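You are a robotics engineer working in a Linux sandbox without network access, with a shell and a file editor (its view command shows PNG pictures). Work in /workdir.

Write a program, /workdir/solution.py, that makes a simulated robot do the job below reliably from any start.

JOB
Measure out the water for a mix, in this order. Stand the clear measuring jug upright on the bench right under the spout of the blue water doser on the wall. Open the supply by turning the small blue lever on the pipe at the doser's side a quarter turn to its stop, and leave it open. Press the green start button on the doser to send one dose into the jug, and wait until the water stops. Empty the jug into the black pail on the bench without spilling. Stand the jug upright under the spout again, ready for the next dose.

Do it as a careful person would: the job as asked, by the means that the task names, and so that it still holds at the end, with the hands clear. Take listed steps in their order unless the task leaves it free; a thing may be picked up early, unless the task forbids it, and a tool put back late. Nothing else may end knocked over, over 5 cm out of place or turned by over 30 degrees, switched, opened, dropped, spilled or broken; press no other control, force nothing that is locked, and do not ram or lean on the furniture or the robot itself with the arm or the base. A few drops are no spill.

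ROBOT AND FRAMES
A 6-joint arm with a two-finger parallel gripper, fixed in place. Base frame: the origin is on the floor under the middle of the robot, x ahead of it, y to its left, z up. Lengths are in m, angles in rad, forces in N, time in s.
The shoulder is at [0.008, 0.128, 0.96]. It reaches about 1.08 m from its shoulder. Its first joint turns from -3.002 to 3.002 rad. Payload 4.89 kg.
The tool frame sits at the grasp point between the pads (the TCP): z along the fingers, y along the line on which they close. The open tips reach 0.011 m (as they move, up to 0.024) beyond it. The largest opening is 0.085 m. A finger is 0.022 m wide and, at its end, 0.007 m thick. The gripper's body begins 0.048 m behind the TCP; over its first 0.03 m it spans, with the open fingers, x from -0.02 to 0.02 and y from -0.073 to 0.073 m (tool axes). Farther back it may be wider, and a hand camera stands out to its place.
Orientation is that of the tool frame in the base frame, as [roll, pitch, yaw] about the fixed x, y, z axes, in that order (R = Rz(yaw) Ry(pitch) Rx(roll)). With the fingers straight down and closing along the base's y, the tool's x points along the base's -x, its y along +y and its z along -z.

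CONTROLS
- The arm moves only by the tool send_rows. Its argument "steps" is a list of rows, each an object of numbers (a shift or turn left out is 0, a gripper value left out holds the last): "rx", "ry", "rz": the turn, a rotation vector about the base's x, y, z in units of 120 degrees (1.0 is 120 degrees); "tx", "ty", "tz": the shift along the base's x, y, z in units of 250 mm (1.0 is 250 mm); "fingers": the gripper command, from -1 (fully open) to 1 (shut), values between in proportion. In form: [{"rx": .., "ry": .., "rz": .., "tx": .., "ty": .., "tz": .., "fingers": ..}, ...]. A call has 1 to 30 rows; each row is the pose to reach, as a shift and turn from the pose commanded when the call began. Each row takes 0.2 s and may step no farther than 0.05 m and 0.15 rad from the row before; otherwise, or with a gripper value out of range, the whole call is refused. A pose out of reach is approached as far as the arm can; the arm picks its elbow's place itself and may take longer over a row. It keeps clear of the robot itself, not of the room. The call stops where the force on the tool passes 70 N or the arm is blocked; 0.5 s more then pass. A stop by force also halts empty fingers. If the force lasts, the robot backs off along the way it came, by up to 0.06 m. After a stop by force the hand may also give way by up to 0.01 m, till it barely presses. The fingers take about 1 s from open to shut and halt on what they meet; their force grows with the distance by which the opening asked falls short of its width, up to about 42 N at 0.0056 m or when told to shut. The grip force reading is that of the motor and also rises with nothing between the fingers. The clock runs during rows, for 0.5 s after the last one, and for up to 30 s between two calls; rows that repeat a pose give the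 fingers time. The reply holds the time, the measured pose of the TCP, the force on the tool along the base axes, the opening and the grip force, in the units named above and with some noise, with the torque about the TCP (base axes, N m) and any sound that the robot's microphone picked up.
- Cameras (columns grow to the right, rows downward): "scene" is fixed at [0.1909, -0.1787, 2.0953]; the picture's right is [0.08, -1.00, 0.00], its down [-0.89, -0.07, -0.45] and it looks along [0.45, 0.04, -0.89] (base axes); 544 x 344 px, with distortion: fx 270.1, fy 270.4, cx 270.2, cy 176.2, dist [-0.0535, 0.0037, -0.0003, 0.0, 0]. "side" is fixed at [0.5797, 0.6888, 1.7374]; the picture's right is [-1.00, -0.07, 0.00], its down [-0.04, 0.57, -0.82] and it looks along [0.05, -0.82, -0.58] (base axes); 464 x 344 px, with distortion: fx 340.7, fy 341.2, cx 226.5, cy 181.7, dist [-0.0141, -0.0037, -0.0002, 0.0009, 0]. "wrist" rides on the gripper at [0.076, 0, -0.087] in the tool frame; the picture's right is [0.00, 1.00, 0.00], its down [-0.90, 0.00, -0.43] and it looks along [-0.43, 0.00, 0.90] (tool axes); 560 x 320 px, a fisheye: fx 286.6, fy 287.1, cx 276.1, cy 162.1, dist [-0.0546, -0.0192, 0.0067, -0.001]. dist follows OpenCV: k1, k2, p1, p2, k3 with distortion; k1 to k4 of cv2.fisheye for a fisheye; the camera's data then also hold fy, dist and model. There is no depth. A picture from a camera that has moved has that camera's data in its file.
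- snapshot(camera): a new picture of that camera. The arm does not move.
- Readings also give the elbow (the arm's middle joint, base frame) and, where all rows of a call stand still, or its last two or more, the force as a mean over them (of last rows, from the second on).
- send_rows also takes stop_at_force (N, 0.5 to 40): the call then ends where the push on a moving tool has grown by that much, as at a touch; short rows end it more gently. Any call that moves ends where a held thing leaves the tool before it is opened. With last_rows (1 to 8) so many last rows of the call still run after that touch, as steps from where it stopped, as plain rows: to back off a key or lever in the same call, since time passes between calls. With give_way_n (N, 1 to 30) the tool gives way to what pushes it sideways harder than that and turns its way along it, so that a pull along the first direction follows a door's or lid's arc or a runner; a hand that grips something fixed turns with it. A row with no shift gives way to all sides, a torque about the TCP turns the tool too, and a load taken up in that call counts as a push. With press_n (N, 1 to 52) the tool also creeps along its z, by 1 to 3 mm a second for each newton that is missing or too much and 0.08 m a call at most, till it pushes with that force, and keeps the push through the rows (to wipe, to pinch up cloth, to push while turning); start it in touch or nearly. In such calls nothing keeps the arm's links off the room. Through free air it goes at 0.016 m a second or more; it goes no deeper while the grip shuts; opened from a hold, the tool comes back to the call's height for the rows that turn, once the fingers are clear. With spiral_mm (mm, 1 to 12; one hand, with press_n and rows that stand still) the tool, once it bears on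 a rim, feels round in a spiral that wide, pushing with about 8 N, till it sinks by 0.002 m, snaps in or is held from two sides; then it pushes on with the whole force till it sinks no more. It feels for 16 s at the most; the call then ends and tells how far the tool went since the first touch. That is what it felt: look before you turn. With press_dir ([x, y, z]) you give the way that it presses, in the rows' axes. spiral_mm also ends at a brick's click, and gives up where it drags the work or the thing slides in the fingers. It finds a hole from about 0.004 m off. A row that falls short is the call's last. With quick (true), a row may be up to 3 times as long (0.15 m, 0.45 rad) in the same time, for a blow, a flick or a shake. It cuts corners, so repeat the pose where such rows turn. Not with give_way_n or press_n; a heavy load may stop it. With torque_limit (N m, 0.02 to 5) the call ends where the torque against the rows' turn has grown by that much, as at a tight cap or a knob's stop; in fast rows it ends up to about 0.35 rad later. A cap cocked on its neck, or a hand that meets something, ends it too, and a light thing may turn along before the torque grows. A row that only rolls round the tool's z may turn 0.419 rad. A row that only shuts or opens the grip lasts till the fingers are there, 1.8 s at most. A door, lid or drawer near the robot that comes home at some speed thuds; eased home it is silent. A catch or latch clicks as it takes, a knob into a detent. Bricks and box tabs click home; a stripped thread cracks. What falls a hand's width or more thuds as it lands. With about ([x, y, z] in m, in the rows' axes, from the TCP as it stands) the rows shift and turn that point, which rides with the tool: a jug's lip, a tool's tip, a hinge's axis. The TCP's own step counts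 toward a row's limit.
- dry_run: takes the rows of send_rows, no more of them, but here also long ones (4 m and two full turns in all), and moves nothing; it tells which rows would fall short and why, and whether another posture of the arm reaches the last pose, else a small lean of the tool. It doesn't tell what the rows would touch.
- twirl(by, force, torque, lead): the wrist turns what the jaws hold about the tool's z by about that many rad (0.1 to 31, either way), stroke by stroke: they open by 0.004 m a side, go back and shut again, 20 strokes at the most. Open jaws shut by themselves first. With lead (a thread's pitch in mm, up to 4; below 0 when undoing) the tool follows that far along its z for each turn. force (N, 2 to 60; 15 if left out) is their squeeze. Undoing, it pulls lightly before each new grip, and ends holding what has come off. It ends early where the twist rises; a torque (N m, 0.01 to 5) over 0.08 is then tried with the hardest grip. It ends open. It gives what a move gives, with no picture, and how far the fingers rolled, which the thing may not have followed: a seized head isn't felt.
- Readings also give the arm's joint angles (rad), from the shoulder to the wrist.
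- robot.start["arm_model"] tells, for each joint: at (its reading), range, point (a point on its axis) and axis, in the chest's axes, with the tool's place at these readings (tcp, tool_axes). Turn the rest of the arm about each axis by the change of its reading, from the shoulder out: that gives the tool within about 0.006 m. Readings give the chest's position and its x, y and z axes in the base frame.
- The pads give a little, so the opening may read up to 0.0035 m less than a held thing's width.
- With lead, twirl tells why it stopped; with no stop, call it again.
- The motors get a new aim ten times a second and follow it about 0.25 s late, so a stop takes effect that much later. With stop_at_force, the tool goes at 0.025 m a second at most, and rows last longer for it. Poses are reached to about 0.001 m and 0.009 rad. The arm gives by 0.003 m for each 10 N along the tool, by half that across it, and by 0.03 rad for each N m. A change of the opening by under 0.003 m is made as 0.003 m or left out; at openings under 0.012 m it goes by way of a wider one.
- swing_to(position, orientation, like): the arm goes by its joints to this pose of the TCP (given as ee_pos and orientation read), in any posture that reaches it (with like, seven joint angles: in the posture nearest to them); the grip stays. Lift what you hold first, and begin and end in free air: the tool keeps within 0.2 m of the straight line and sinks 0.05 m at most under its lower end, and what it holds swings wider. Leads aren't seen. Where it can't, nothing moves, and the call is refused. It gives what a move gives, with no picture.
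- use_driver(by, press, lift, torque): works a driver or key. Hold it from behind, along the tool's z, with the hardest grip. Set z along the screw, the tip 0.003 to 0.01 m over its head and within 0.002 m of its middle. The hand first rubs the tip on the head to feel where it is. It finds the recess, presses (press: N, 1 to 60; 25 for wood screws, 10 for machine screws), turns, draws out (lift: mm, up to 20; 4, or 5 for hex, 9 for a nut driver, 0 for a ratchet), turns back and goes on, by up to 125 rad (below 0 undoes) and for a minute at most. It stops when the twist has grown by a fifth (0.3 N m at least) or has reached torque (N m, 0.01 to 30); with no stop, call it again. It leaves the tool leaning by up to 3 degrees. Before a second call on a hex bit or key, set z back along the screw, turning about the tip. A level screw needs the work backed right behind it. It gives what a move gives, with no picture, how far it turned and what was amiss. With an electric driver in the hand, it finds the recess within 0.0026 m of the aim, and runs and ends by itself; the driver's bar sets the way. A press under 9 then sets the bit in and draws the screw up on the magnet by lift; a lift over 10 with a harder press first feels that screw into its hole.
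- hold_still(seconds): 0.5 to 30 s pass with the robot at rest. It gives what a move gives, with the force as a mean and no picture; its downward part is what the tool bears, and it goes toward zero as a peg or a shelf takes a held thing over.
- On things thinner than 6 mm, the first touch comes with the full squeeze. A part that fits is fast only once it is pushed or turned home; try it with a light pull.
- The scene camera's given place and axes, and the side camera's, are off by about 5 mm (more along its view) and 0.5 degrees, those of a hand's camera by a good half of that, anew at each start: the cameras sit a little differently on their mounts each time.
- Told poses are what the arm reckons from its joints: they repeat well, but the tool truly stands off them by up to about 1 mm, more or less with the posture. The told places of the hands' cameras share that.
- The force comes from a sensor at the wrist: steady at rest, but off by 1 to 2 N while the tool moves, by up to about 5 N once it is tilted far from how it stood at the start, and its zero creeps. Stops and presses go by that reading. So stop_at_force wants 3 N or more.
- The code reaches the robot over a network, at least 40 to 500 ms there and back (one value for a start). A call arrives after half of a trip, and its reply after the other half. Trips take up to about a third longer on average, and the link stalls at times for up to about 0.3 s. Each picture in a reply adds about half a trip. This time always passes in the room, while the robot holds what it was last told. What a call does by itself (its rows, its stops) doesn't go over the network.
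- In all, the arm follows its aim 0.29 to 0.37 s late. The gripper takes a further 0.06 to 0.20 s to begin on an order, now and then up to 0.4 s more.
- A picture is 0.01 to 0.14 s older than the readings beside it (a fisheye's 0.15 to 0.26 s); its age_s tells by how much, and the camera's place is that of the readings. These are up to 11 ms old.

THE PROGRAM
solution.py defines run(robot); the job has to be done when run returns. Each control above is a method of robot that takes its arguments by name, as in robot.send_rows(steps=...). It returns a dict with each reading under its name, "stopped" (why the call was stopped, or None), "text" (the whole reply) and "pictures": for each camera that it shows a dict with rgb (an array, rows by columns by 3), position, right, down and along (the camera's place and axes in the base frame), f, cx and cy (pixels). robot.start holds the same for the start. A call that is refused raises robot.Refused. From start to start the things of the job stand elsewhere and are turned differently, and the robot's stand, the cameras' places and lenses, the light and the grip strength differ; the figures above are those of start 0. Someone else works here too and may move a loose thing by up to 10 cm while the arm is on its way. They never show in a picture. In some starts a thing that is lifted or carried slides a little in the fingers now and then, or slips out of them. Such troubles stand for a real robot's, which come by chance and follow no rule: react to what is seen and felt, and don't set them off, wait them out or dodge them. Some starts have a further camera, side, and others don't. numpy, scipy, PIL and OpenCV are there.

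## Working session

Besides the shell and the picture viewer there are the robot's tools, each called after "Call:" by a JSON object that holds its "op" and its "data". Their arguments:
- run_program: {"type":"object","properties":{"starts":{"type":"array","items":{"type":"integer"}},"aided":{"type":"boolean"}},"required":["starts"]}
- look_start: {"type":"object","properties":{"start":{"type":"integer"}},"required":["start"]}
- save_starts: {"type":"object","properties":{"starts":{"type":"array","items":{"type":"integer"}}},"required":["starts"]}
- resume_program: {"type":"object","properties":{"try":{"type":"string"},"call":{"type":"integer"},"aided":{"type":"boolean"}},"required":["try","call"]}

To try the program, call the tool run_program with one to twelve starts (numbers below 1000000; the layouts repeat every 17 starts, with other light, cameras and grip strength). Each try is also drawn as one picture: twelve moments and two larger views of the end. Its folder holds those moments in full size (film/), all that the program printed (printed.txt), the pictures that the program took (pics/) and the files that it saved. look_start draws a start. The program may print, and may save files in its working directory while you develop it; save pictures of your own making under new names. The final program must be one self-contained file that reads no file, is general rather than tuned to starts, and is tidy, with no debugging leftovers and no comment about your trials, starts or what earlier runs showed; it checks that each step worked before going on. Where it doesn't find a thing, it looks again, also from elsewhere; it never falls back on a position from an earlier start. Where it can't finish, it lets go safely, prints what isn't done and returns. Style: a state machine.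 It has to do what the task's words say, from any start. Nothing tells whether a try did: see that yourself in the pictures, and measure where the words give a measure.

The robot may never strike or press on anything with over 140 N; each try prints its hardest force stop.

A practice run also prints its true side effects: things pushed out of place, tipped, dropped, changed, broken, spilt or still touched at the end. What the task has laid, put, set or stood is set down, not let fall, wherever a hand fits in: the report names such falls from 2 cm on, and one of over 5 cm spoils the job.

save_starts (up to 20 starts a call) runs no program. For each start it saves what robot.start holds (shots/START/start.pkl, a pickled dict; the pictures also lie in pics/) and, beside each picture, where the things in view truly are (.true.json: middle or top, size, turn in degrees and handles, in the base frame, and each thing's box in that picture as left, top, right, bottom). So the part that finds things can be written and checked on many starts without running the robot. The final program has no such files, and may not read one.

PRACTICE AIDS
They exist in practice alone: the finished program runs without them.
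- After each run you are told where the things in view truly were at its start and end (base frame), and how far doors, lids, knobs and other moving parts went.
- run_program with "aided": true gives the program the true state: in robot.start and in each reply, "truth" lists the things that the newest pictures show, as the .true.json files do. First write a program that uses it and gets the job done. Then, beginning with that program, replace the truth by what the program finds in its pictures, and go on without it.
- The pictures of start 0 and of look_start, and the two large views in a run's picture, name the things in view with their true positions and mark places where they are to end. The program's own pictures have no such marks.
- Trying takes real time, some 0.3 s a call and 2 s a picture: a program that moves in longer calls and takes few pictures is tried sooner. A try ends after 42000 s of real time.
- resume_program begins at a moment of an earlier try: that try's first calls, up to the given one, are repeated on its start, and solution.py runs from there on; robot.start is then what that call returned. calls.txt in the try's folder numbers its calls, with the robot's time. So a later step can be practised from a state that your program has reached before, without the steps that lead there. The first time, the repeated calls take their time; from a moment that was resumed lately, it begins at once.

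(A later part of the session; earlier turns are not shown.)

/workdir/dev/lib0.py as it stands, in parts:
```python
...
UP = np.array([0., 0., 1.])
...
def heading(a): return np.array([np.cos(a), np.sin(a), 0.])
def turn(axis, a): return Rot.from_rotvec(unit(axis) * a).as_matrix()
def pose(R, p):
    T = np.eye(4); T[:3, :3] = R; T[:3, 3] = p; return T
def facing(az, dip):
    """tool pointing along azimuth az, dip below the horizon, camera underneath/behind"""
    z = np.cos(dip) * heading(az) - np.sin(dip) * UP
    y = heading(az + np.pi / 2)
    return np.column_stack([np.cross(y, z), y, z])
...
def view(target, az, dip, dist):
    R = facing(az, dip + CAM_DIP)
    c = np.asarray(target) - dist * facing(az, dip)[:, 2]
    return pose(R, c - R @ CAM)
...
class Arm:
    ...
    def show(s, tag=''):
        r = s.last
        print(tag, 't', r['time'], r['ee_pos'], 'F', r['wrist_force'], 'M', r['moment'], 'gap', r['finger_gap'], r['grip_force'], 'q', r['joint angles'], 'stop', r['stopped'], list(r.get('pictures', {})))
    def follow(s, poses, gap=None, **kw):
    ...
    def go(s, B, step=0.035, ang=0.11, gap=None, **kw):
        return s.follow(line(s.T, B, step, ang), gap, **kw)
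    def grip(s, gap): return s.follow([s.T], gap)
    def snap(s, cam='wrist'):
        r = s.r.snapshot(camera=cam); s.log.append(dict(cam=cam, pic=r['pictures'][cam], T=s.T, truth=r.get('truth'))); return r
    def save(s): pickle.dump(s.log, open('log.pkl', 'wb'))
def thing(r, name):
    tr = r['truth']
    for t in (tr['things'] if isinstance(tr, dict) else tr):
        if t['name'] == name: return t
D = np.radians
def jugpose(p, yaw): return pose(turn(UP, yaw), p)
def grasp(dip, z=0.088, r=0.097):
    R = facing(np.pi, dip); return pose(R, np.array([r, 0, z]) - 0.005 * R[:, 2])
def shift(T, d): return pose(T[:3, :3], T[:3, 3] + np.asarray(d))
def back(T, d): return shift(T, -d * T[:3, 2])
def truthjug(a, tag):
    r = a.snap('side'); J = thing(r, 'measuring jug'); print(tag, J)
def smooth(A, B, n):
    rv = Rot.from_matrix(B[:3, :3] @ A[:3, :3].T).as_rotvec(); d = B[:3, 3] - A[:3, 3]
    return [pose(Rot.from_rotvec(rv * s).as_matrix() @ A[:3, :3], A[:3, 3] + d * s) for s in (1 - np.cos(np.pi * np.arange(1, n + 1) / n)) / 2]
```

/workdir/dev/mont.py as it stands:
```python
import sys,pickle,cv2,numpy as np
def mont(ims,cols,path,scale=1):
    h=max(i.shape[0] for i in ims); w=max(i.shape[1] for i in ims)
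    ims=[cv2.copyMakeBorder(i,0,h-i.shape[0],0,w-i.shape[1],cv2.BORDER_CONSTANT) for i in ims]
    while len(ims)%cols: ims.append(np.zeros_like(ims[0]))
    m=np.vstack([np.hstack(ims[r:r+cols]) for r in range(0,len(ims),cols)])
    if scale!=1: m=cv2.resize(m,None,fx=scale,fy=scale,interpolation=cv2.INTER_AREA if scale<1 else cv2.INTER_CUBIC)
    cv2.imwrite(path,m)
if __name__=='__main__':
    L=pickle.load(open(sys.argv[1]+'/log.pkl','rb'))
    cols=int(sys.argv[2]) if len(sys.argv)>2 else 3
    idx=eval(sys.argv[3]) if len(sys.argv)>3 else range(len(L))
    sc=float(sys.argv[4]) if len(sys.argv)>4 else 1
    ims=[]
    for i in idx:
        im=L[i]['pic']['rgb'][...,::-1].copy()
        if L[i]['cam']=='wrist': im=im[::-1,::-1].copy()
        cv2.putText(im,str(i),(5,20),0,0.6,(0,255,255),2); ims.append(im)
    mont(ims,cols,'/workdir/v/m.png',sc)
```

```bash
cd /workdir; head -32 runs/003_start0/printed.txt | cut -c1-260; python3 dev/mont.py runs/003_start0 3 "[0,2,4,6,7,9,10,11,12,17,23,24]"
```

```text
pre t 4.2 [0.4809, 0.0929, 1.0731] F [0.3, 0.0, 0.1] M [0.0, 0.03, 0.0] gap 0.0604 0.1 q [-0.101, -0.183, 0.0, 1.915, 1.73, 1.567, 1.712] stop None []
pre {'name': 'measuring jug', 'centre': [0.464, 0.026, 0.93], 'size': [0.163, 0.107, 0.14], 'yaw': 76.0, 'tilt': 0, 'foot_top_z': [0.86, 1.0], 'handles': [[0.482, 0.095, 0.94]]}
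at t 6.9 [0.4804, 0.0932, 0.953] F [0.7, -0.3, 0.0] M [0.04, 0.09, 0.0] gap 0.0604 0.1 q [-0.096, -0.08, 0.0, 2.152, 2.072, 1.578, 1.717] stop None []
grip t 8.8 [0.4803, 0.0932, 0.953] F [0.6, -0.3, 0.3] M [0.04, 0.08, -0.02] gap 0.0139 41.6 q [-0.096, -0.08, 0.0, 2.152, 2.072, 1.576, 1.717] stop None []
grip {'name': 'measuring jug', 'centre': [0.464, 0.026, 0.93], 'size': [0.163, 0.107, 0.14], 'yaw': 76.0, 'tilt': 0, 'foot_top_z': [0.86, 1.0], 'handles': [[0.481, 0.095, 0.94]]}
lift t 10.9 [0.4805, 0.0932, 0.9875] F [0.0, 0.1, -0.9] M [0.06, -0.02, -0.02] gap 0.0139 41.9 q [-0.098, -0.122, 0.0, 2.091, 1.97, 1.573, 1.724] stop None []
hold t 12.5 [0.4805, 0.0932, 0.9876] F [0.2, -0.1, -0.8] M [0.1, 0.01, -0.03] gap 0.0139 42.2 q [-0.098, -0.122, 0.0, 2.091, 1.97, 1.573, 1.724] stop None []
lift {'name': 'measuring jug', 'centre': [0.464, 0.026, 0.964], 'size': [0.163, 0.107, 0.14], 'yaw': 76.0, 'tilt': 0, 'foot_top_z': [0.894, 1.035], 'handles': [[0.481, 0.096, 0.975]]}
carry t 19.0 [0.5936, -0.1505, 0.9876] F [0.3, -0.2, -0.4] M [0.02, 0.12, 0.0] gap 0.0139 41.6 q [-0.518, 0.18, 0.0, 1.778, 1.955, 1.573, -0.518] stop None []
over {'name': 'measuring jug', 'centre': [0.762, -0.149, 0.96], 'size': [0.163, 0.107, 0.14], 'yaw': -180.0, 'tilt': 1, 'foot_top_z': [0.889, 1.031], 'handles': [[0.691, -0.149, 0.97]]}
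STOP stopped in row 13: the force on the tool changed by as much as was asked; the commanded pose now lies on the row's line, as far along as the tool got
down t 24.5 [0.6928, -0.1499, 0.9528] F [0.9, 0.3, 0.8] M [-0.07, 0.02, 0.0] gap 0.0139 42.6 q [-0.442, 0.422, 0.0, 1.55, 1.979, 1.567, -0.442] stop stopped in row 13: the force on the tool changed by as much as was asked; the commanded pose now lies on the ro
time: 24.5
ee_pos: [0.6928, -0.1499, 0.9528]
orientation: [3.142, 0.007, 3.141]
wrist_force: [0.9, 0.3, 0.8]
moment: [-0.07, 0.02, 0.0]
finger_gap: 0.0139
grip_force: 42.6
joint angles: [-0.442, 0.422, 0.0, 1.55, 1.979, 1.567, -0.442]
elbow: [0.2209, -0.0682, 1.348]
joints allow a turn about the tool's z of: [3.491, -2.618]
chest position: [0.0001, 0.0001, 0.96]
chest axes: [[1.0, 0.0, 0.0], [0.0, 1.0, 0.0], [0.0, 0.0, 1.0]]
stopped in row 13: the force on the tool changed by as much as was asked; the commanded pose now lies on the row's line, as far along as the tool got
open t 26.1 [0.6927, -0.1498, 0.9526] F [0.7, 0.2, 0.5] M [-0.04, 0.1, 0.0] gap 0.06 0.0 q [-0.442, 0.422, 0.0, 1.552, 1.979, 1.569, -0.442] stop None []
placed {'name': 'measuring jug', 'centre': [0.763, -0.149, 0.93], 'size': [0.163, 0.107, 0.14], 'yaw': -180.0, 'tilt': 0, 'foot_top_z': [0.86, 1.0], 'handles': [[0.691, -0.15, 0.94]]}
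 t 30.9 [0.7307, -0.0464, 1.0169] F [0.4, -1.0, 0.2] M [0.02, 0.08, -0.02] gap 0.06 0.1 q [-0.059, 0.386, 0.0, 1.749, 2.623, 2.189, 0.829] stop None []
 t 33.9 [0.7575, 0.0532, 1.3017] F [1.1, -0.4, 0.2] M [-0.08, 0.13, 0.05] gap 0.0 33.7 q [-0.175, 0.089, 0.0, 1.721, 3.028, 1.405, -0.066] stop None []
in t 38.0 [0.9568, 0.0532, 1.272] F [0.8, -0.5, 0.9] M [-0.09, 0.23, 0.07] gap 0.0 34.2 q [-0.122, 0.586, 0.0, 1.121, 2.929, 1.456, -0.038] stop None []
0 t 39.8 [0.9578, 0.0576, 1.2741] F [-3.6, -12.7, -4.2] M [-0.13, 0.06, 0.11] gap 0.0 33.3 q [-0.112, 0.59, 0.0, 1.11, 2.918, 1.471, -0.035] stop None []
{'name': 'doser stop valve', 'centre': [0.963, 0.08, 1.246], 'handles': [[0.961, 0.08, 1.266]], 'moves': 'turns', 'axis': [-1.0, 0.0, 0.0], 'pivot': [0.985, 0.08, 1.22], 'now': 0.1, 'shut_open': [0.0, 90.0]}
```

View /workdir/v/m.png

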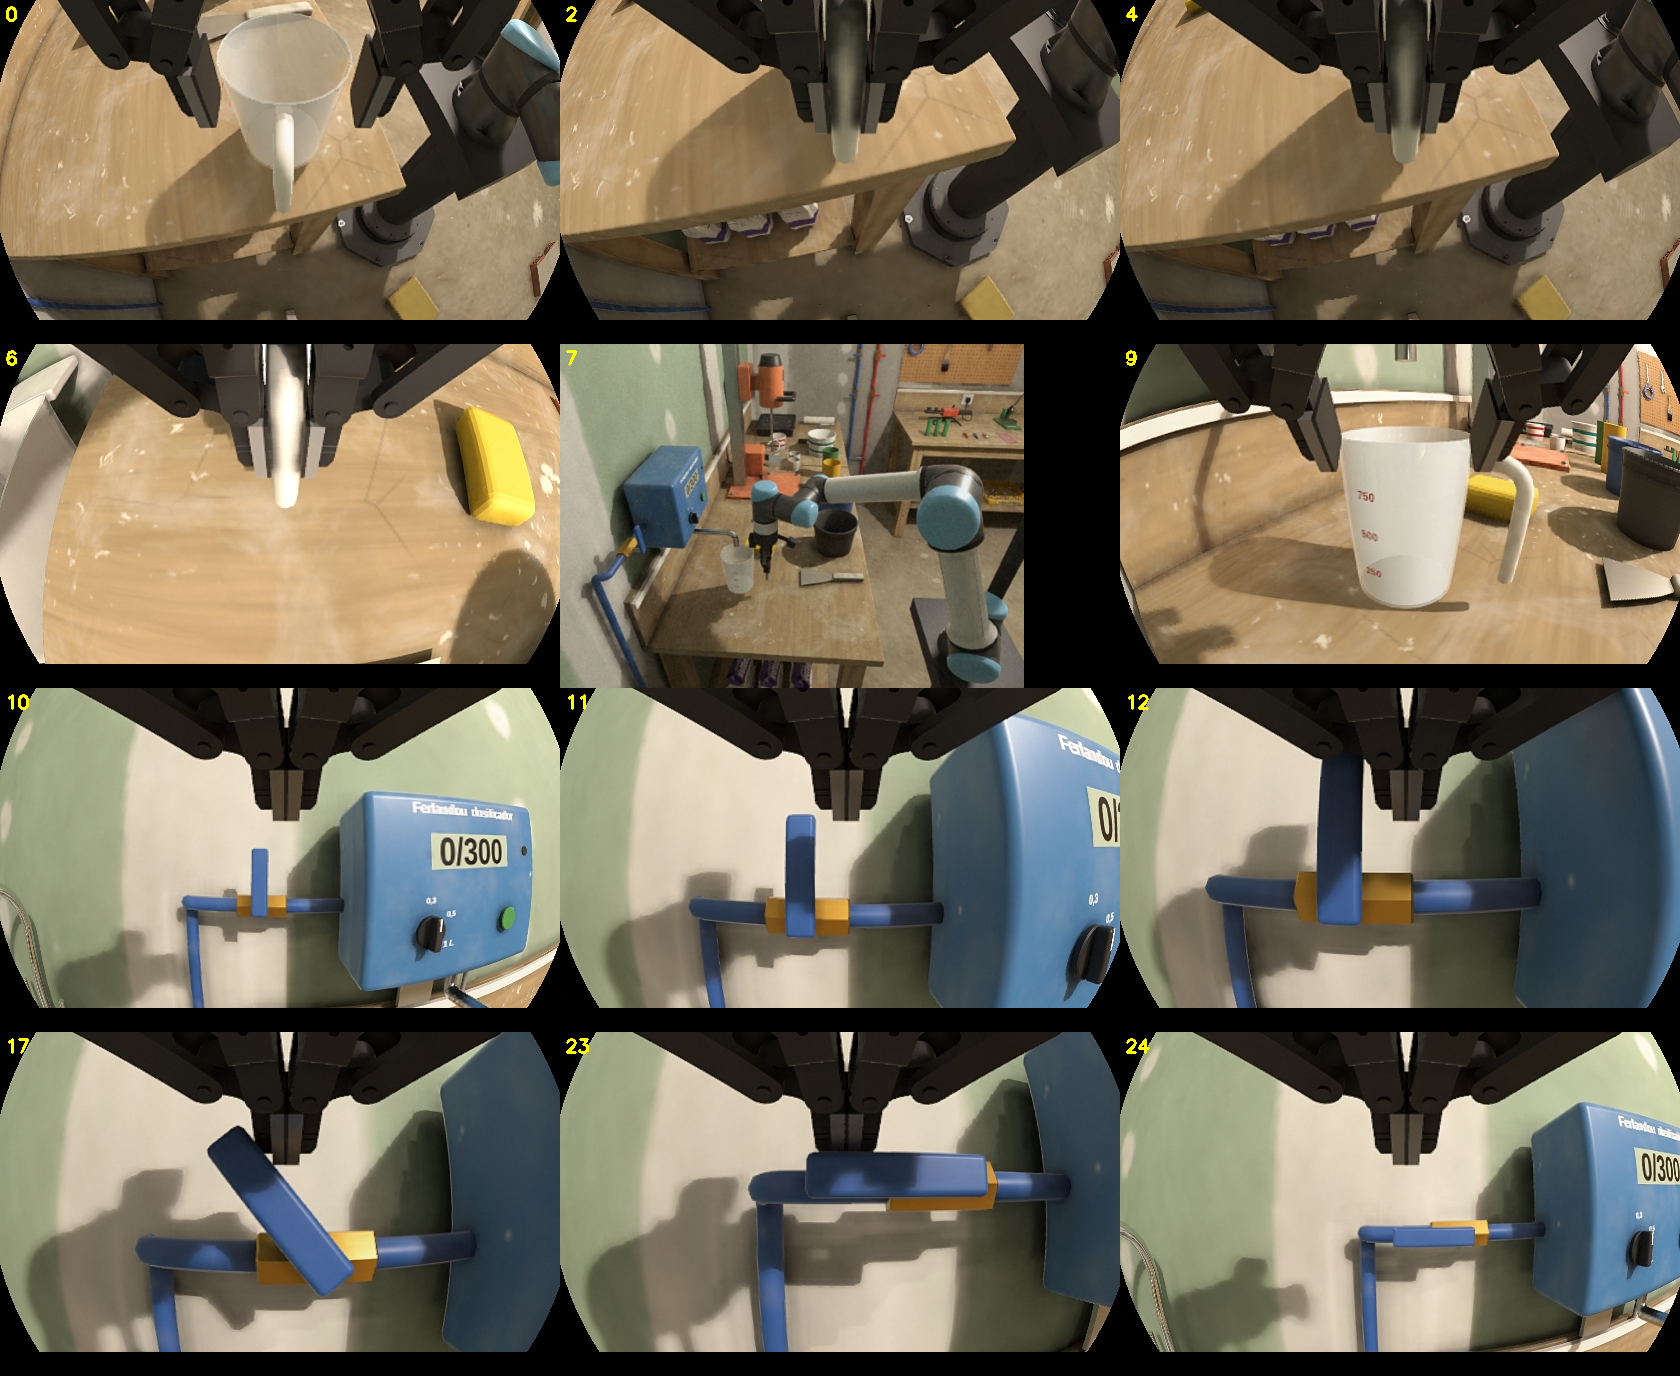

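View /workdir/runs/003_start0/film.png

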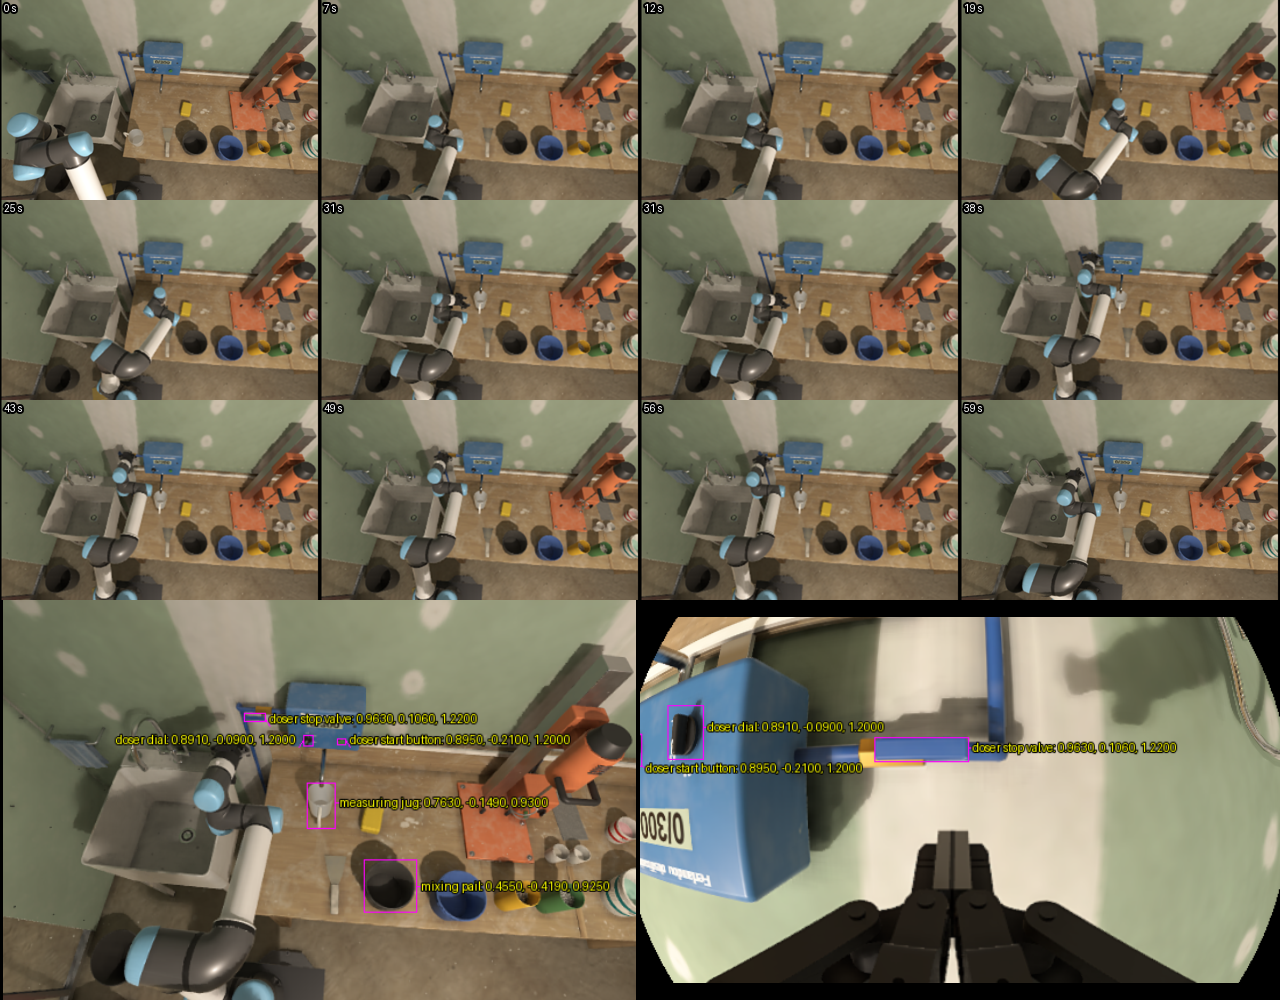

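```bash
cd /workdir/dev; cat > e3.py <<'E'
def run(robot):
    a = Arm(robot)
    S = np.array([0.79, -0.15, 0.86]); B = S + [0.101, -0.06, 0.34]; P = np.array([0.455, -0.419, 0.99])
    R = facing(0, D(25))
    def tipat(p): return pose(R, np.asarray(p) - 0.024 * R[:, 2] + 0.011 * R[:, 0])
    a.go(shift(a.T, [-0.08, 0, 0]), gap=0)
    a.go(tipat(B + [-0.15, 0, 0.0])); a.show(); a.snap()
    a.go(tipat(B + [-0.02, 0, 0.0])); a.show(); a.snap(); a.snap('side')
    a.go(tipat(B + [0.012, 0, 0.0]), step=0.002, stop_at_force=4); a.show('touch'); print(a.last['text'])
    T0 = a.T
    for k in range(1, 9):
        a.follow([shift(a.T, [0.001, 0, 0])]); a.show(k); r = a.snap(); print(thing(r, 'doser start button'), a.last['text'].split('\n')[12:])
        if thing(r, 'doser start button')['now'] > 0.0035: break
    a.go(tipat(B + [-0.15, 0, -0.05])); a.show(); print(a.last['text'])
    for k in range(6):
        a.snap(); a.snap('scene'); a.last = robot.hold_still(seconds=1.5); print(a.last['time'], a.last['text'].split('\n')[12:], [k for k in a.last])
    a.save()
E
cat lib0.py e3.py > ../solution.py
```

```text
(no output)
```

Call:
{"op": "resume_program", "data": {"try": "003_start0", "call": 53, "aided": true}}

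```text
start 0: the program ran to its end; ended at 86 s after 30 calls; force stops 0; side effects: none; picture: runs/004_start0/film.png
truly, at the start (base frame, m): measuring jug middle [0.464, 0.026, 0.93], turned 76.0 degrees; doser stand top [0.79, -0.15, 0.86], turned -90.0 degrees; doser stop valve middle [0.963, 0.08, 1.246], turned to 0.0 degrees (shut 0.0, open 90.0); doser start button middle [0.895, -0.21, 1.2], slid to -0.0 (shut 0.0, open 0.004); mixing pail middle [0.455, -0.419, 0.925], turned -84.0 degrees
truly, at the end (base frame, m): measuring jug middle [0.763, -0.149, 0.93], turned -180.0 degrees; doser stand top [0.79, -0.15, 0.86], turned -90.0 degrees; doser stop valve middle [0.963, 0.106, 1.22], turned to 90.0 degrees (shut 0.0, open 90.0); doser start button middle [0.895, -0.21, 1.2], slid to -0.0 (shut 0.0, open 0.004); mixing pail middle [0.455, -0.419, 0.925], turned -84.0 degrees; doser dial middle [0.891, -0.09, 1.2], turned to 0.0 degrees (shut 0.0, open 120.0); tiling sponge middle [0.75, -0.37, 0.883]; crusted spatula middle [0.466, -0.23, 0.87], turned 2.0 degrees
truly, parts that move: doser stop valve turns from 0 (shut) to 90 (open) degrees: 0 at the start, 0 to 90 on the way, 90 at the end; doser start button slides from 0 (shut) to 4 (open) mm: -0 at the start, -0 to 3.8 on the way, -0 at the end; doser dial turns from 0 (shut) to 120 (open) degrees: 0 at the start, 0 to 0 on the way, 0 at the end; tap spout turns from 0 (shut) to 60 (open) degrees: 0 at the start, 0 to 0 on the way, 0 at the end
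ool got
1 t 69.7 [0.868, -0.2097, 1.2005] F [-2.2, -0.5, 0.5] M [-0.06, 0.2, 0.12] gap 0.0 31.7 q [-0.557, 0.466, 0.0, 1.433, 2.972, 1.077, -0.257] stop None []
{'name': 'doser start button', 'centre': [0.898, -0.21, 1.2], 'handles': [[0.894, -0.21, 1.2]], 'moves': 'slides', 'axis': [1.0, 0.0, 0.0], 'now': 0.0031, 'shut_open': [0.0, 0.004]} []
2 t 70.8 [0.8686, -0.2097, 1.2005] F [-2.9, -0.4, 0.3] M [-0.05, 0.17, 0.11] gap 0.0 31.8 q [-0.555, 0.466, 0.0, 1.429, 2.971, 1.077, -0.255] stop None []
{'name': 'doser start button', 'centre': [0.899, -0.21, 1.2], 'handles': [[0.895, -0.21, 1.2]], 'moves': 'slides', 'axis': [1.0, 0.0, 0.0], 'now': 0.0038, 'shut_open': [0.0, 0.004]} []
 t 72.6 [0.7162, -0.2108, 1.1492] F [0.7, -0.1, 0.4] M [-0.08, 0.17, 0.02] gap 0.0 33.6 q [-0.73, 0.194, 0.0, 1.941, 3.143, 0.92, -0.361] stop None []
time: 72.6
ee_pos: [0.7162, -0.2108, 1.1492]
orientation: [3.133, 1.133, 3.134]
wrist_force: [0.7, -0.1, 0.4]
moment: [-0.08, 0.17, 0.02]
finger_gap: 0.0
grip_force: 33.6
joint angles: [-0.73, 0.194, 0.0, 1.941, 3.143, 0.92, -0.361]
elbow: [0.126, -0.0499, 1.3773]
joints allow a turn about the tool's z of: [3.316, -2.618]
chest position: [0.0001, 0.0001, 0.96]
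chest axes: [[1.0, 0.0, 0.0], [0.0, 1.0, 0.0], [0.0, 0.0, 1.0]]
74.8 [] ['stopped', 'text', 'time', 'ee_pos', 'orientation', 'wrist_force', 'mean force', 'moment', 'finger_gap', 'grip_force', 'joint angles', 'elbow', 'chest position', 'chest axes', 'truth', 'pictures']
77.0 [] ['stopped', 'text', 'time', 'ee_pos', 'orientation', 'wrist_force', 'mean force', 'moment', 'finger_gap', 'grip_force', 'joint angles', 'elbow', 'chest position', 'chest axes', 'truth', 'pictures']
79.2 [] ['stopped', 'text', 'time', 'ee_pos', 'orientation', 'wrist_force', 'mean force', 'moment', 'finger_gap', 'grip_force', 'joint angles', 'elbow', 'chest position', 'chest axes', 'truth', 'pictures']
81.6 [] ['stopped', 'text', 'time', 'ee_pos', 'orientation', 'wrist_force', 'mean force', 'moment', 'finger_gap', 'grip_force', 'joint angles', 'elbow', 'chest position', 'chest axes', 'truth', 'pictures']
83.8 [] ['stopped', 'text', 'time', 'ee_pos', 'orientation', 'wrist_force', 'mean force', 'moment', 'finger_gap', 'grip_force', 'joint angles', 'elbow', 'chest position', 'chest axes', 'truth', 'pictures']
86.0 [] ['stopped', 'text', 'time', 'ee_pos', 'orientation', 'wrist_force', 'mean force', 'moment', 'finger_gap', 'grip_force', 'joint angles', 'elbow', 'chest position', 'chest axes', 'truth', 'pictures']
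```

```bash
cd /workdir; head -5 runs/004_start0/printed.txt | cut -c1-200; python3 dev/mont.py runs/004_start0 3 "[0,1,2,3,5,6,7,9,11,13,15,16]" 0.9
```

```text
 t 63.4 [0.7144, -0.2098, 1.1998] F [1.1, -0.8, 0.1] M [-0.04, 0.14, 0.1] gap 0.0 33.4 q [-0.731, 0.129, 0.0, 1.871, 3.009, 0.922, -0.363] stop None []
 t 65.0 [0.8445, -0.2098, 1.2003] F [0.8, -0.4, 0.4] M [-0.09, 0.14, 0.07] gap 0.0 33.0 q [-0.578, 0.414, 0.0, 1.508, 2.988, 1.059, -0.269] stop None []
STOP stopped in row 15: the force on the tool changed by as much as was asked; the commanded pose now lies on the row's line, as far along as the tool got
touch t 68.8 [0.867, -0.2098, 1.2004] F [-1.5, -0.2, 0.8] M [-0.08, 0.2, 0.09] gap 0.0 32.3 q [-0.557, 0.463, 0.0, 1.435, 2.972, 1.075, -0.257] stop stopped in row 15: the force on the tool changed by
time: 68.8
```

View /workdir/v/m.png

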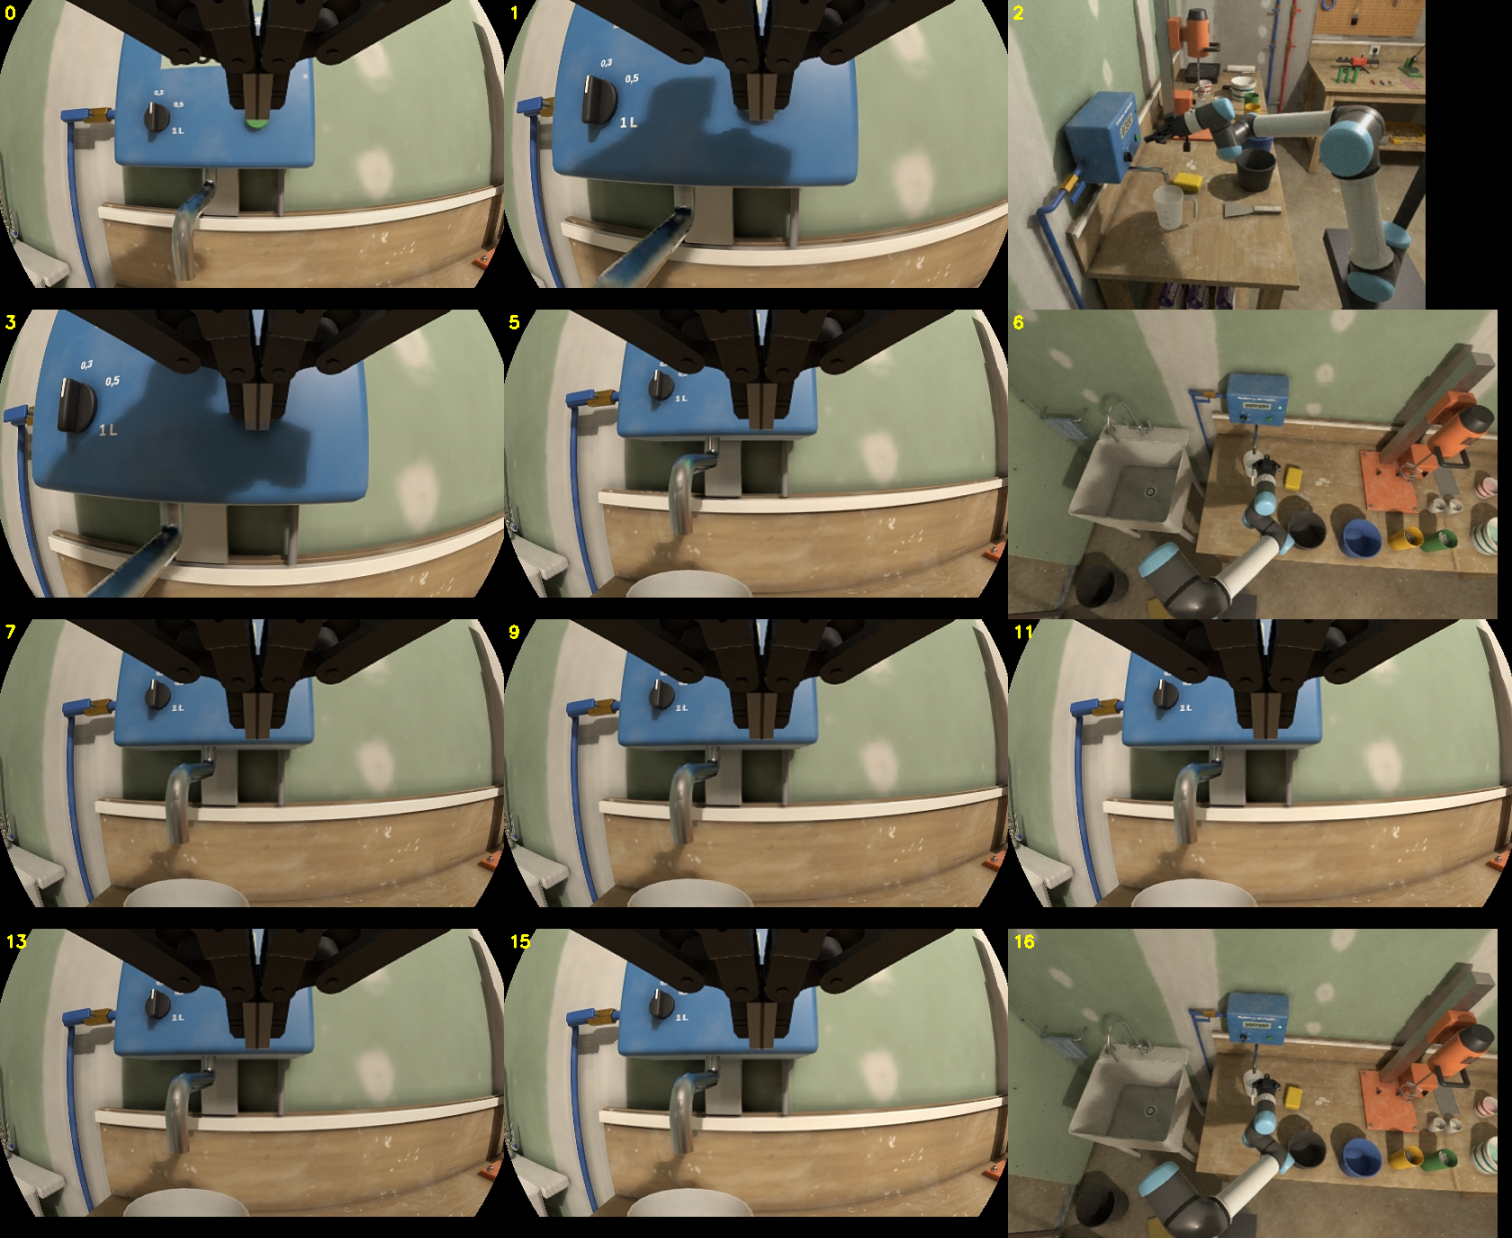

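```bash
cd /workdir/dev; cat > e4.py <<'E'
def run(robot):
    a = Arm(robot)
    S = np.array([0.79, -0.15, 0.86]); B = S + [0.101, -0.06, 0.34]; P = np.array([0.455, -0.419, 0.99])
    R = facing(0, D(25))
    def tipat(p): return pose(R, np.asarray(p) - 0.024 * R[:, 2] + 0.011 * R[:, 0])
    a.go(shift(a.T, [-0.08, 0, 0]), gap=0)
    a.go(tipat(B + [-0.15, 0, 0.0]));
    a.go(tipat(B + [-0.01, 0, 0.0])); a.show()
    a.go(tipat(B + [0.012, 0, 0.0]), step=0.002, stop_at_force=10); a.show('touch'); 
    a.snap('side'); a.snap('side');a.snap('side')
    a.go(tipat(B + [-0.14, 0, 0.0]), step=0.048); a.show(); a.snap()
    a.go(view(S + [0.11, 0, 0.3], 0, D(5), 0.35), gap=0.085, step=0.045); a.show(); a.snap()
    a.last = robot.hold_still(seconds=3); a.snap()
    goal = jugpose(S, np.pi); G = grasp(D(55), z=0.085); T = goal @ G
    a.go(back(T, 0.1), gap=0.06); a.show('pre'); a.snap()
    a.go(T, step=0.015); a.show('at'); a.snap(); a.grip(0.0); a.last = robot.hold_still(seconds=1); a.show('grip'); a.snap(); truthjug(a, 'grip')
    a.go(shift(T, [0, 0, 0.02]), step=0.005); a.show('lift'); a.last = robot.hold_still(seconds=1); a.show('hold'); print(a.last['mean force']); a.snap(); truthjug(a, 'lift')
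    a.last = robot.hold_still(seconds=5); truthjug(a, 'lift')
    az = D(-110); p = heading(az)
    def pour(t):
        Rj = turn(np.cross(UP, p), t) @ turn(UP, az + np.pi)
        h = np.interp(t, D([0, 30, 60, 90]), [0.16, 0.12, 0.055, 0.025]); b = np.interp(t, D([0, 60, 100]), [0.03, 0.025, 0.01])
        lip = P - b * p + h * UP
        return pose(Rj, lip - Rj @ np.array([-0.0535, 0, 0.14]))
    J1 = shift(goal, [0, 0, 0.02]); J2 = shift(goal, [-0.12, 0, 0.03]); J3 = shift(goal, [-0.15, 0, 0.16])
    a.follow([x @ G for x in smooth(J1, J2, 12) + smooth(J2, J3, 12)]); a.show(); truthjug(a, 'out')
    a.follow([x @ G for x in smooth(J3, pour(0), 25)]); a.show(); truthjug(a, 'over'); a.snap()
    for t0, t1 in [(0, 50), (50, 65), (65, 75), (75, 85), (85, 95), (95, 110)]:
        a.follow([pour(D(t)) @ G for t in np.linspace(t0, t1, 11)[1:]]); a.show(t1); truthjug(a, t1); a.snap()
    a.last = robot.hold_still(seconds=2)
    a.follow([pour(D(t)) @ G for t in np.linspace(110, 0, 26)[1:]]); a.show(); truthjug(a, 'up')
    a.follow([x @ G for x in smooth(pour(0), J3, 25)])
    a.follow([x @ G for x in smooth(J3, J2, 12) + smooth(J2, J1, 12)]); a.last = robot.hold_still(seconds=1); a.show(); print(a.last['mean force']); a.snap()
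    a.go(shift(goal @ G, [0, 0, -0.006]), step=0.003, stop_at_force=4); a.show('down')
    a.grip(0.06); a.go(back(a.T, 0.1)); truthjug(a, 'placed'); a.snap()
    a.save()
E
cat lib0.py e4.py > ../solution.py
```

```text
(no output)
```

Call:
{"op": "resume_program", "data": {"try": "003_start0", "call": 53, "aided": true}}

```text
start 0: the program ran to its end; ended at 147 s after 62 calls; force stops 0; side effects: none; picture: runs/005_start0/film.png
truly, at the start (base frame, m): measuring jug middle [0.464, 0.026, 0.93], turned 76.0 degrees; doser stand top [0.79, -0.15, 0.86], turned -90.0 degrees; doser stop valve middle [0.963, 0.08, 1.246], turned to 0.0 degrees (shut 0.0, open 90.0); doser start button middle [0.895, -0.21, 1.2], slid to -0.0 (shut 0.0, open 0.004); mixing pail middle [0.455, -0.419, 0.925], turned -84.0 degrees
truly, at the end (base frame, m): measuring jug middle [0.762, -0.148, 0.93], turned -178.0 degrees; doser stop valve middle [0.963, 0.106, 1.22], turned to 90.0 degrees (shut 0.0, open 90.0); doser start button middle [0.895, -0.21, 1.2], slid to -0.0 (shut 0.0, open 0.004); mixing pail middle [0.455, -0.419, 0.925], turned -84.0 degrees; crusted spatula middle [0.466, -0.23, 0.87], turned 2.0 degrees; tiling sponge middle [0.75, -0.37, 0.883]; doser dial middle [0.891, -0.09, 1.2], turned to 0.0 degrees (shut 0.0, open 120.0)
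truly, parts that move: doser stop valve turns from 0 (shut) to 90 (open) degrees: 0 at the start, 0 to 90 on the way, 90 at the end; doser start button slides from 0 (shut) to 4 (open) mm: -0 at the start, -0 to 3.3 on the way, -0 at the end; doser dial turns from 0 (shut) to 120 (open) degrees: 0 at the start, 0 to 0 on the way, 0 at the end
 1.1656] F [1.8, -0.1, -2.3] M [0.03, 0.2, 0.19] gap 0.0139 41.7 q [-1.112, 0.25, 0.0, 1.248, 0.974, 1.086, 0.675] stop None []
75 {'name': 'measuring jug', 'centre': [0.495, -0.316, 1.09], 'size': [0.163, 0.107, 0.14], 'yaw': 77.0, 'tilt': 77, 'foot_top_z': [0.993, 1.187], 'handles': [[0.495, -0.309, 1.162]]}
85 t 114.5 [0.4823, -0.3441, 1.1684] F [1.9, -0.4, -0.4] M [-0.02, 0.24, 0.28] gap 0.0139 41.4 q [-1.18, 0.361, 0.0, 1.126, 0.768, 1.028, 0.536] stop None []
85 {'name': 'measuring jug', 'centre': [0.489, -0.331, 1.094], 'size': [0.163, 0.107, 0.14], 'yaw': 89.0, 'tilt': 87, 'foot_top_z': [1.008, 1.181], 'handles': [[0.486, -0.336, 1.166]]}
95 t 117.5 [0.4723, -0.3733, 1.1717] F [1.9, 0.1, -0.6] M [-0.05, 0.18, 0.29] gap 0.0139 42.2 q [-1.236, 0.492, 0.0, 0.981, 0.541, 0.99, 0.384] stop None []
95 {'name': 'measuring jug', 'centre': [0.484, -0.348, 1.101], 'size': [0.163, 0.107, 0.14], 'yaw': -122.0, 'tilt': 97, 'foot_top_z': [1.011, 1.192], 'handles': [[0.476, -0.364, 1.171]]}
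110 t 120.4 [0.4572, -0.4136, 1.1767] F [2.5, 0.1, -0.4] M [-0.1, 0.16, 0.42] gap 0.0139 41.9 q [-1.297, 0.707, 0.0, 0.733, 0.187, 0.976, 0.183] stop None []
110 {'name': 'measuring jug', 'centre': [0.474, -0.372, 1.116], 'size': [0.163, 0.107, 0.14], 'yaw': -113.0, 'tilt': 112, 'foot_top_z': [1.013, 1.219], 'handles': [[0.46, -0.405, 1.179]]}
 t 128.8 [0.5167, -0.2465, 1.099] F [0.5, -0.6, -0.7] M [0.12, 0.02, -0.09] gap 0.0139 41.8 q [-0.489, 0.047, 0.0, 1.773, 1.92, 2.171, 1.398] stop None []
up {'name': 'measuring jug', 'centre': [0.494, -0.315, 1.077], 'size': [0.163, 0.107, 0.14], 'yaw': 71.0, 'tilt': 2, 'foot_top_z': [1.004, 1.15], 'handles': [[0.517, -0.247, 1.09]]}
 t 141.8 [0.6902, -0.1501, 0.9694] F [0.0, -0.2, -0.9] M [-0.05, 0.11, 0.02] gap 0.0139 41.9 q [-0.562, 0.264, 0.0, 2.011, 2.81, 1.257, -0.478] stop None []
[-0.09, -0.08, -1.0]
STOP stopped in row 9: the force on the tool changed by as much as was asked; the commanded pose now lies on the row's line, as far along as the tool got
down t 144.2 [0.69, -0.1499, 0.9513] F [1.3, 0.4, -0.1] M [-0.12, 0.0, -0.06] gap 0.0139 41.6 q [-0.564, 0.297, 0.0, 2.035, 2.876, 1.251, -0.478] stop stopped in row 9: the force on the tool changed by as much as was asked; the commanded pose now lies on the row's line, as far along as the tool got []
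placed {'name': 'measuring jug', 'centre': [0.762, -0.148, 0.93], 'size': [0.163, 0.107, 0.14], 'yaw': -178.0, 'tilt': 0, 'foot_top_z': [0.86, 1.0], 'handles': [[0.69, -0.15, 0.94]]}
```

```bash
cd /workdir; cat runs/005_start0/printed.txt | sed "s/'name': 'measuring jug', //; s/'size': .0.163, 0.107, 0.14., //; s/stop None ..//" | cut -c1-200; python3 dev/mont.py runs/005_start0 4 "[0,2,3,4,5,6,7,8,10,15,17,18,19,20,21,23,25,26,29,31]" 0.8
```

```text
 t 64.9 [0.8546, -0.209, 1.1999] F [0.8, -0.7, 0.2] M [-0.07, 0.13, 0.09] gap 0.0 33.1 q [-0.569, 0.435, 0.0, 1.475, 2.971, 1.063, -0.264] 
STOP stopped in row 11: the force on the tool changed by as much as was asked; the commanded pose now lies on the row's line, as far along as the tool got
touch t 67.8 [0.8681, -0.21, 1.2003] F [-3.3, -0.5, 0.4] M [-0.07, 0.13, 0.1] gap 0.0 31.6 q [-0.559, 0.466, 0.0, 1.428, 2.958, 1.072, -0.258] stop stopped in row 11: the force on the tool changed by 
 t 69.6 [0.7261, -0.2103, 1.2] F [0.9, -0.1, 0.2] M [-0.09, 0.13, 0.03] gap 0.0 33.9 q [-0.714, 0.157, 0.0, 1.847, 3.033, 0.935, -0.347] 
 t 70.9 [0.6644, -0.1494, 1.2116] F [0.7, -0.4, 0.6] M [-0.05, 0.19, 0.05] gap 0.0751 0.0 q [-0.684, -0.07, 0.0, 1.974, 2.822, 0.993, -0.394] 
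pre t 76.6 [0.6325, -0.1497, 1.0316] F [0.1, -0.1, 0.2] M [-0.04, 0.07, 0.01] gap 0.06 0.1 q [-0.628, 0.04, 0.0, 2.079, 2.634, 1.23, -0.538] 
at t 78.8 [0.6906, -0.1509, 0.9494] F [0.1, -0.3, 0.3] M [-0.04, 0.07, 0.02] gap 0.06 0.1 q [-0.56, 0.3, 0.0, 2.028, 2.861, 1.265, -0.476] 
grip t 82.4 [0.6905, -0.1508, 0.9493] F [0.0, -0.7, 0.4] M [-0.01, 0.13, -0.08] gap 0.0139 41.9 q [-0.56, 0.3, 0.0, 2.028, 2.861, 1.262, -0.475] 
grip {'centre': [0.763, -0.15, 0.93], 'yaw': -180.0, 'tilt': 0, 'foot_top_z': [0.86, 1.0], 'handles': [[0.691, -0.15, 0.94]]}
lift t 84.1 [0.6896, -0.1496, 0.9685] F [0.4, -0.1, -4.6] M [-0.03, 0.38, 0.0] gap 0.0139 41.8 q [-0.56, 0.264, 0.0, 2.014, 2.813, 1.258, -0.475] 
hold t 85.7 [0.6896, -0.1496, 0.9683] F [0.2, -0.1, -4.4] M [-0.03, 0.37, 0.0] gap 0.0139 41.4 q [-0.56, 0.265, 0.0, 2.014, 2.813, 1.258, -0.475] 
[0.3, -0.07, -4.52]
lift {'centre': [0.762, -0.148, 0.949], 'yaw': -179.0, 'tilt': 0, 'foot_top_z': [0.879, 1.02], 'handles': [[0.691, -0.149, 0.959]]}
lift {'centre': [0.762, -0.148, 0.949], 'yaw': -179.0, 'tilt': 1, 'foot_top_z': [0.877, 1.02], 'handles': [[0.691, -0.149, 0.959]]}
 t 97.0 [0.5406, -0.1502, 1.1088] F [0.1, 0.3, -4.1] M [-0.09, 0.38, -0.04] gap 0.0139 41.4 q [-0.784, -0.283, 0.0, 2.126, 2.302, 1.152, -0.682] 
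out {'centre': [0.613, -0.149, 1.089], 'yaw': -179.0, 'tilt': 1, 'foot_top_z': [1.017, 1.16], 'handles': [[0.542, -0.15, 1.1]]}
 t 102.9 [0.5176, -0.2466, 1.0999] F [0.3, 0.3, -3.4] M [0.31, -0.07, -0.07] gap 0.0139 41.7 q [-0.489, 0.052, 0.0, 1.761, 1.901, 2.173, 1.405] 
over {'centre': [0.494, -0.314, 1.078], 'yaw': 71.0, 'tilt': 2, 'foot_top_z': [1.005, 1.151], 'handles': [[0.517, -0.247, 1.09]]}
50 t 105.8 [0.5109, -0.2652, 1.1511] F [0.7, 0.5, -4.0] M [0.08, 0.08, 0.04] gap 0.0139 42.0 q [-0.894, 0.066, 0.0, 1.466, 1.405, 1.356, 1.016] 
50 {'centre': [0.503, -0.295, 1.082], 'yaw': 72.0, 'tilt': 51, 'foot_top_z': [0.974, 1.191], 'handles': [[0.514, -0.259, 1.144]]}
65 t 108.7 [0.5005, -0.2934, 1.1575] F [1.2, 0.3, -3.2] M [0.0, 0.16, 0.12] gap 0.0139 41.4 q [-1.035, 0.168, 0.0, 1.346, 1.152, 1.169, 0.812] 
65 {'centre': [0.499, -0.304, 1.083], 'yaw': 73.0, 'tilt': 67, 'foot_top_z': [0.98, 1.186], 'handles': [[0.504, -0.286, 1.153]]}
75 t 111.6 [0.4919, -0.317, 1.1656] F [1.8, -0.1, -2.3] M [0.03, 0.2, 0.19] gap 0.0139 41.7 q [-1.112, 0.25, 0.0, 1.248, 0.974, 1.086, 0.675] 
75 {'centre': [0.495, -0.316, 1.09], 'yaw': 77.0, 'tilt': 77, 'foot_top_z': [0.993, 1.187], 'handles': [[0.495, -0.309, 1.162]]}
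85 t 114.5 [0.4823, -0.3441, 1.1684] F [1.9, -0.4, -0.4] M [-0.02, 0.24, 0.28] gap 0.0139 41.4 q [-1.18, 0.361, 0.0, 1.126, 0.768, 1.028, 0.536] 
85 {'centre': [0.489, -0.331, 1.094], 'yaw': 89.0, 'tilt': 87, 'foot_top_z': [1.008, 1.181], 'handles': [[0.486, -0.336, 1.166]]}
95 t 117.5 [0.4723, -0.3733, 1.1717] F [1.9, 0.1, -0.6] M [-0.05, 0.18, 0.29] gap 0.0139 42.2 q [-1.236, 0.492, 0.0, 0.981, 0.541, 0.99, 0.384] 
95 {'centre': [0.484, -0.348, 1.101], 'yaw': -122.0, 'tilt': 97, 'foot_top_z': [1.011, 1.192], 'handles': [[0.476, -0.364, 1.171]]}
110 t 120.4 [0.4572, -0.4136, 1.1767] F [2.5, 0.1, -0.4] M [-0.1, 0.16, 0.42] gap 0.0139 41.9 q [-1.297, 0.707, 0.0, 0.733, 0.187, 0.976, 0.183] 
110 {'centre': [0.474, -0.372, 1.116], 'yaw': -113.0, 'tilt': 112, 'foot_top_z': [1.013, 1.219], 'handles': [[0.46, -0.405, 1.179]]}
 t 128.8 [0.5167, -0.2465, 1.099] F [0.5, -0.6, -0.7] M [0.12, 0.02, -0.09] gap 0.0139 41.8 q [-0.489, 0.047, 0.0, 1.773, 1.92, 2.171, 1.398] 
up {'centre': [0.494, -0.315, 1.077], 'yaw': 71.0, 'tilt': 2, 'foot_top_z': [1.004, 1.15], 'handles': [[0.517, -0.247, 1.09]]}
 t 141.8 [0.6902, -0.1501, 0.9694] F [0.0, -0.2, -0.9] M [-0.05, 0.11, 0.02] gap 0.0139 41.9 q [-0.562, 0.264, 0.0, 2.011, 2.81, 1.257, -0.478] 
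[-0.09, -0.08, -1.0]
STOP stopped in row 9: the force on the tool changed by as much as was asked; the commanded pose now lies on the row's line, as far along as the tool got
down t 144.2 [0.69, -0.1499, 0.9513] F [1.3, 0.4, -0.1] M [-0.12, 0.0, -0.06] gap 0.0139 41.6 q [-0.564, 0.297, 0.0, 2.035, 2.876, 1.251, -0.478] stop stopped in row 9: the force on the tool changed b
placed {'centre': [0.762, -0.148, 0.93], 'yaw': -178.0, 'tilt': 0, 'foot_top_z': [0.86, 1.0], 'handles': [[0.69, -0.15, 0.94]]}
```

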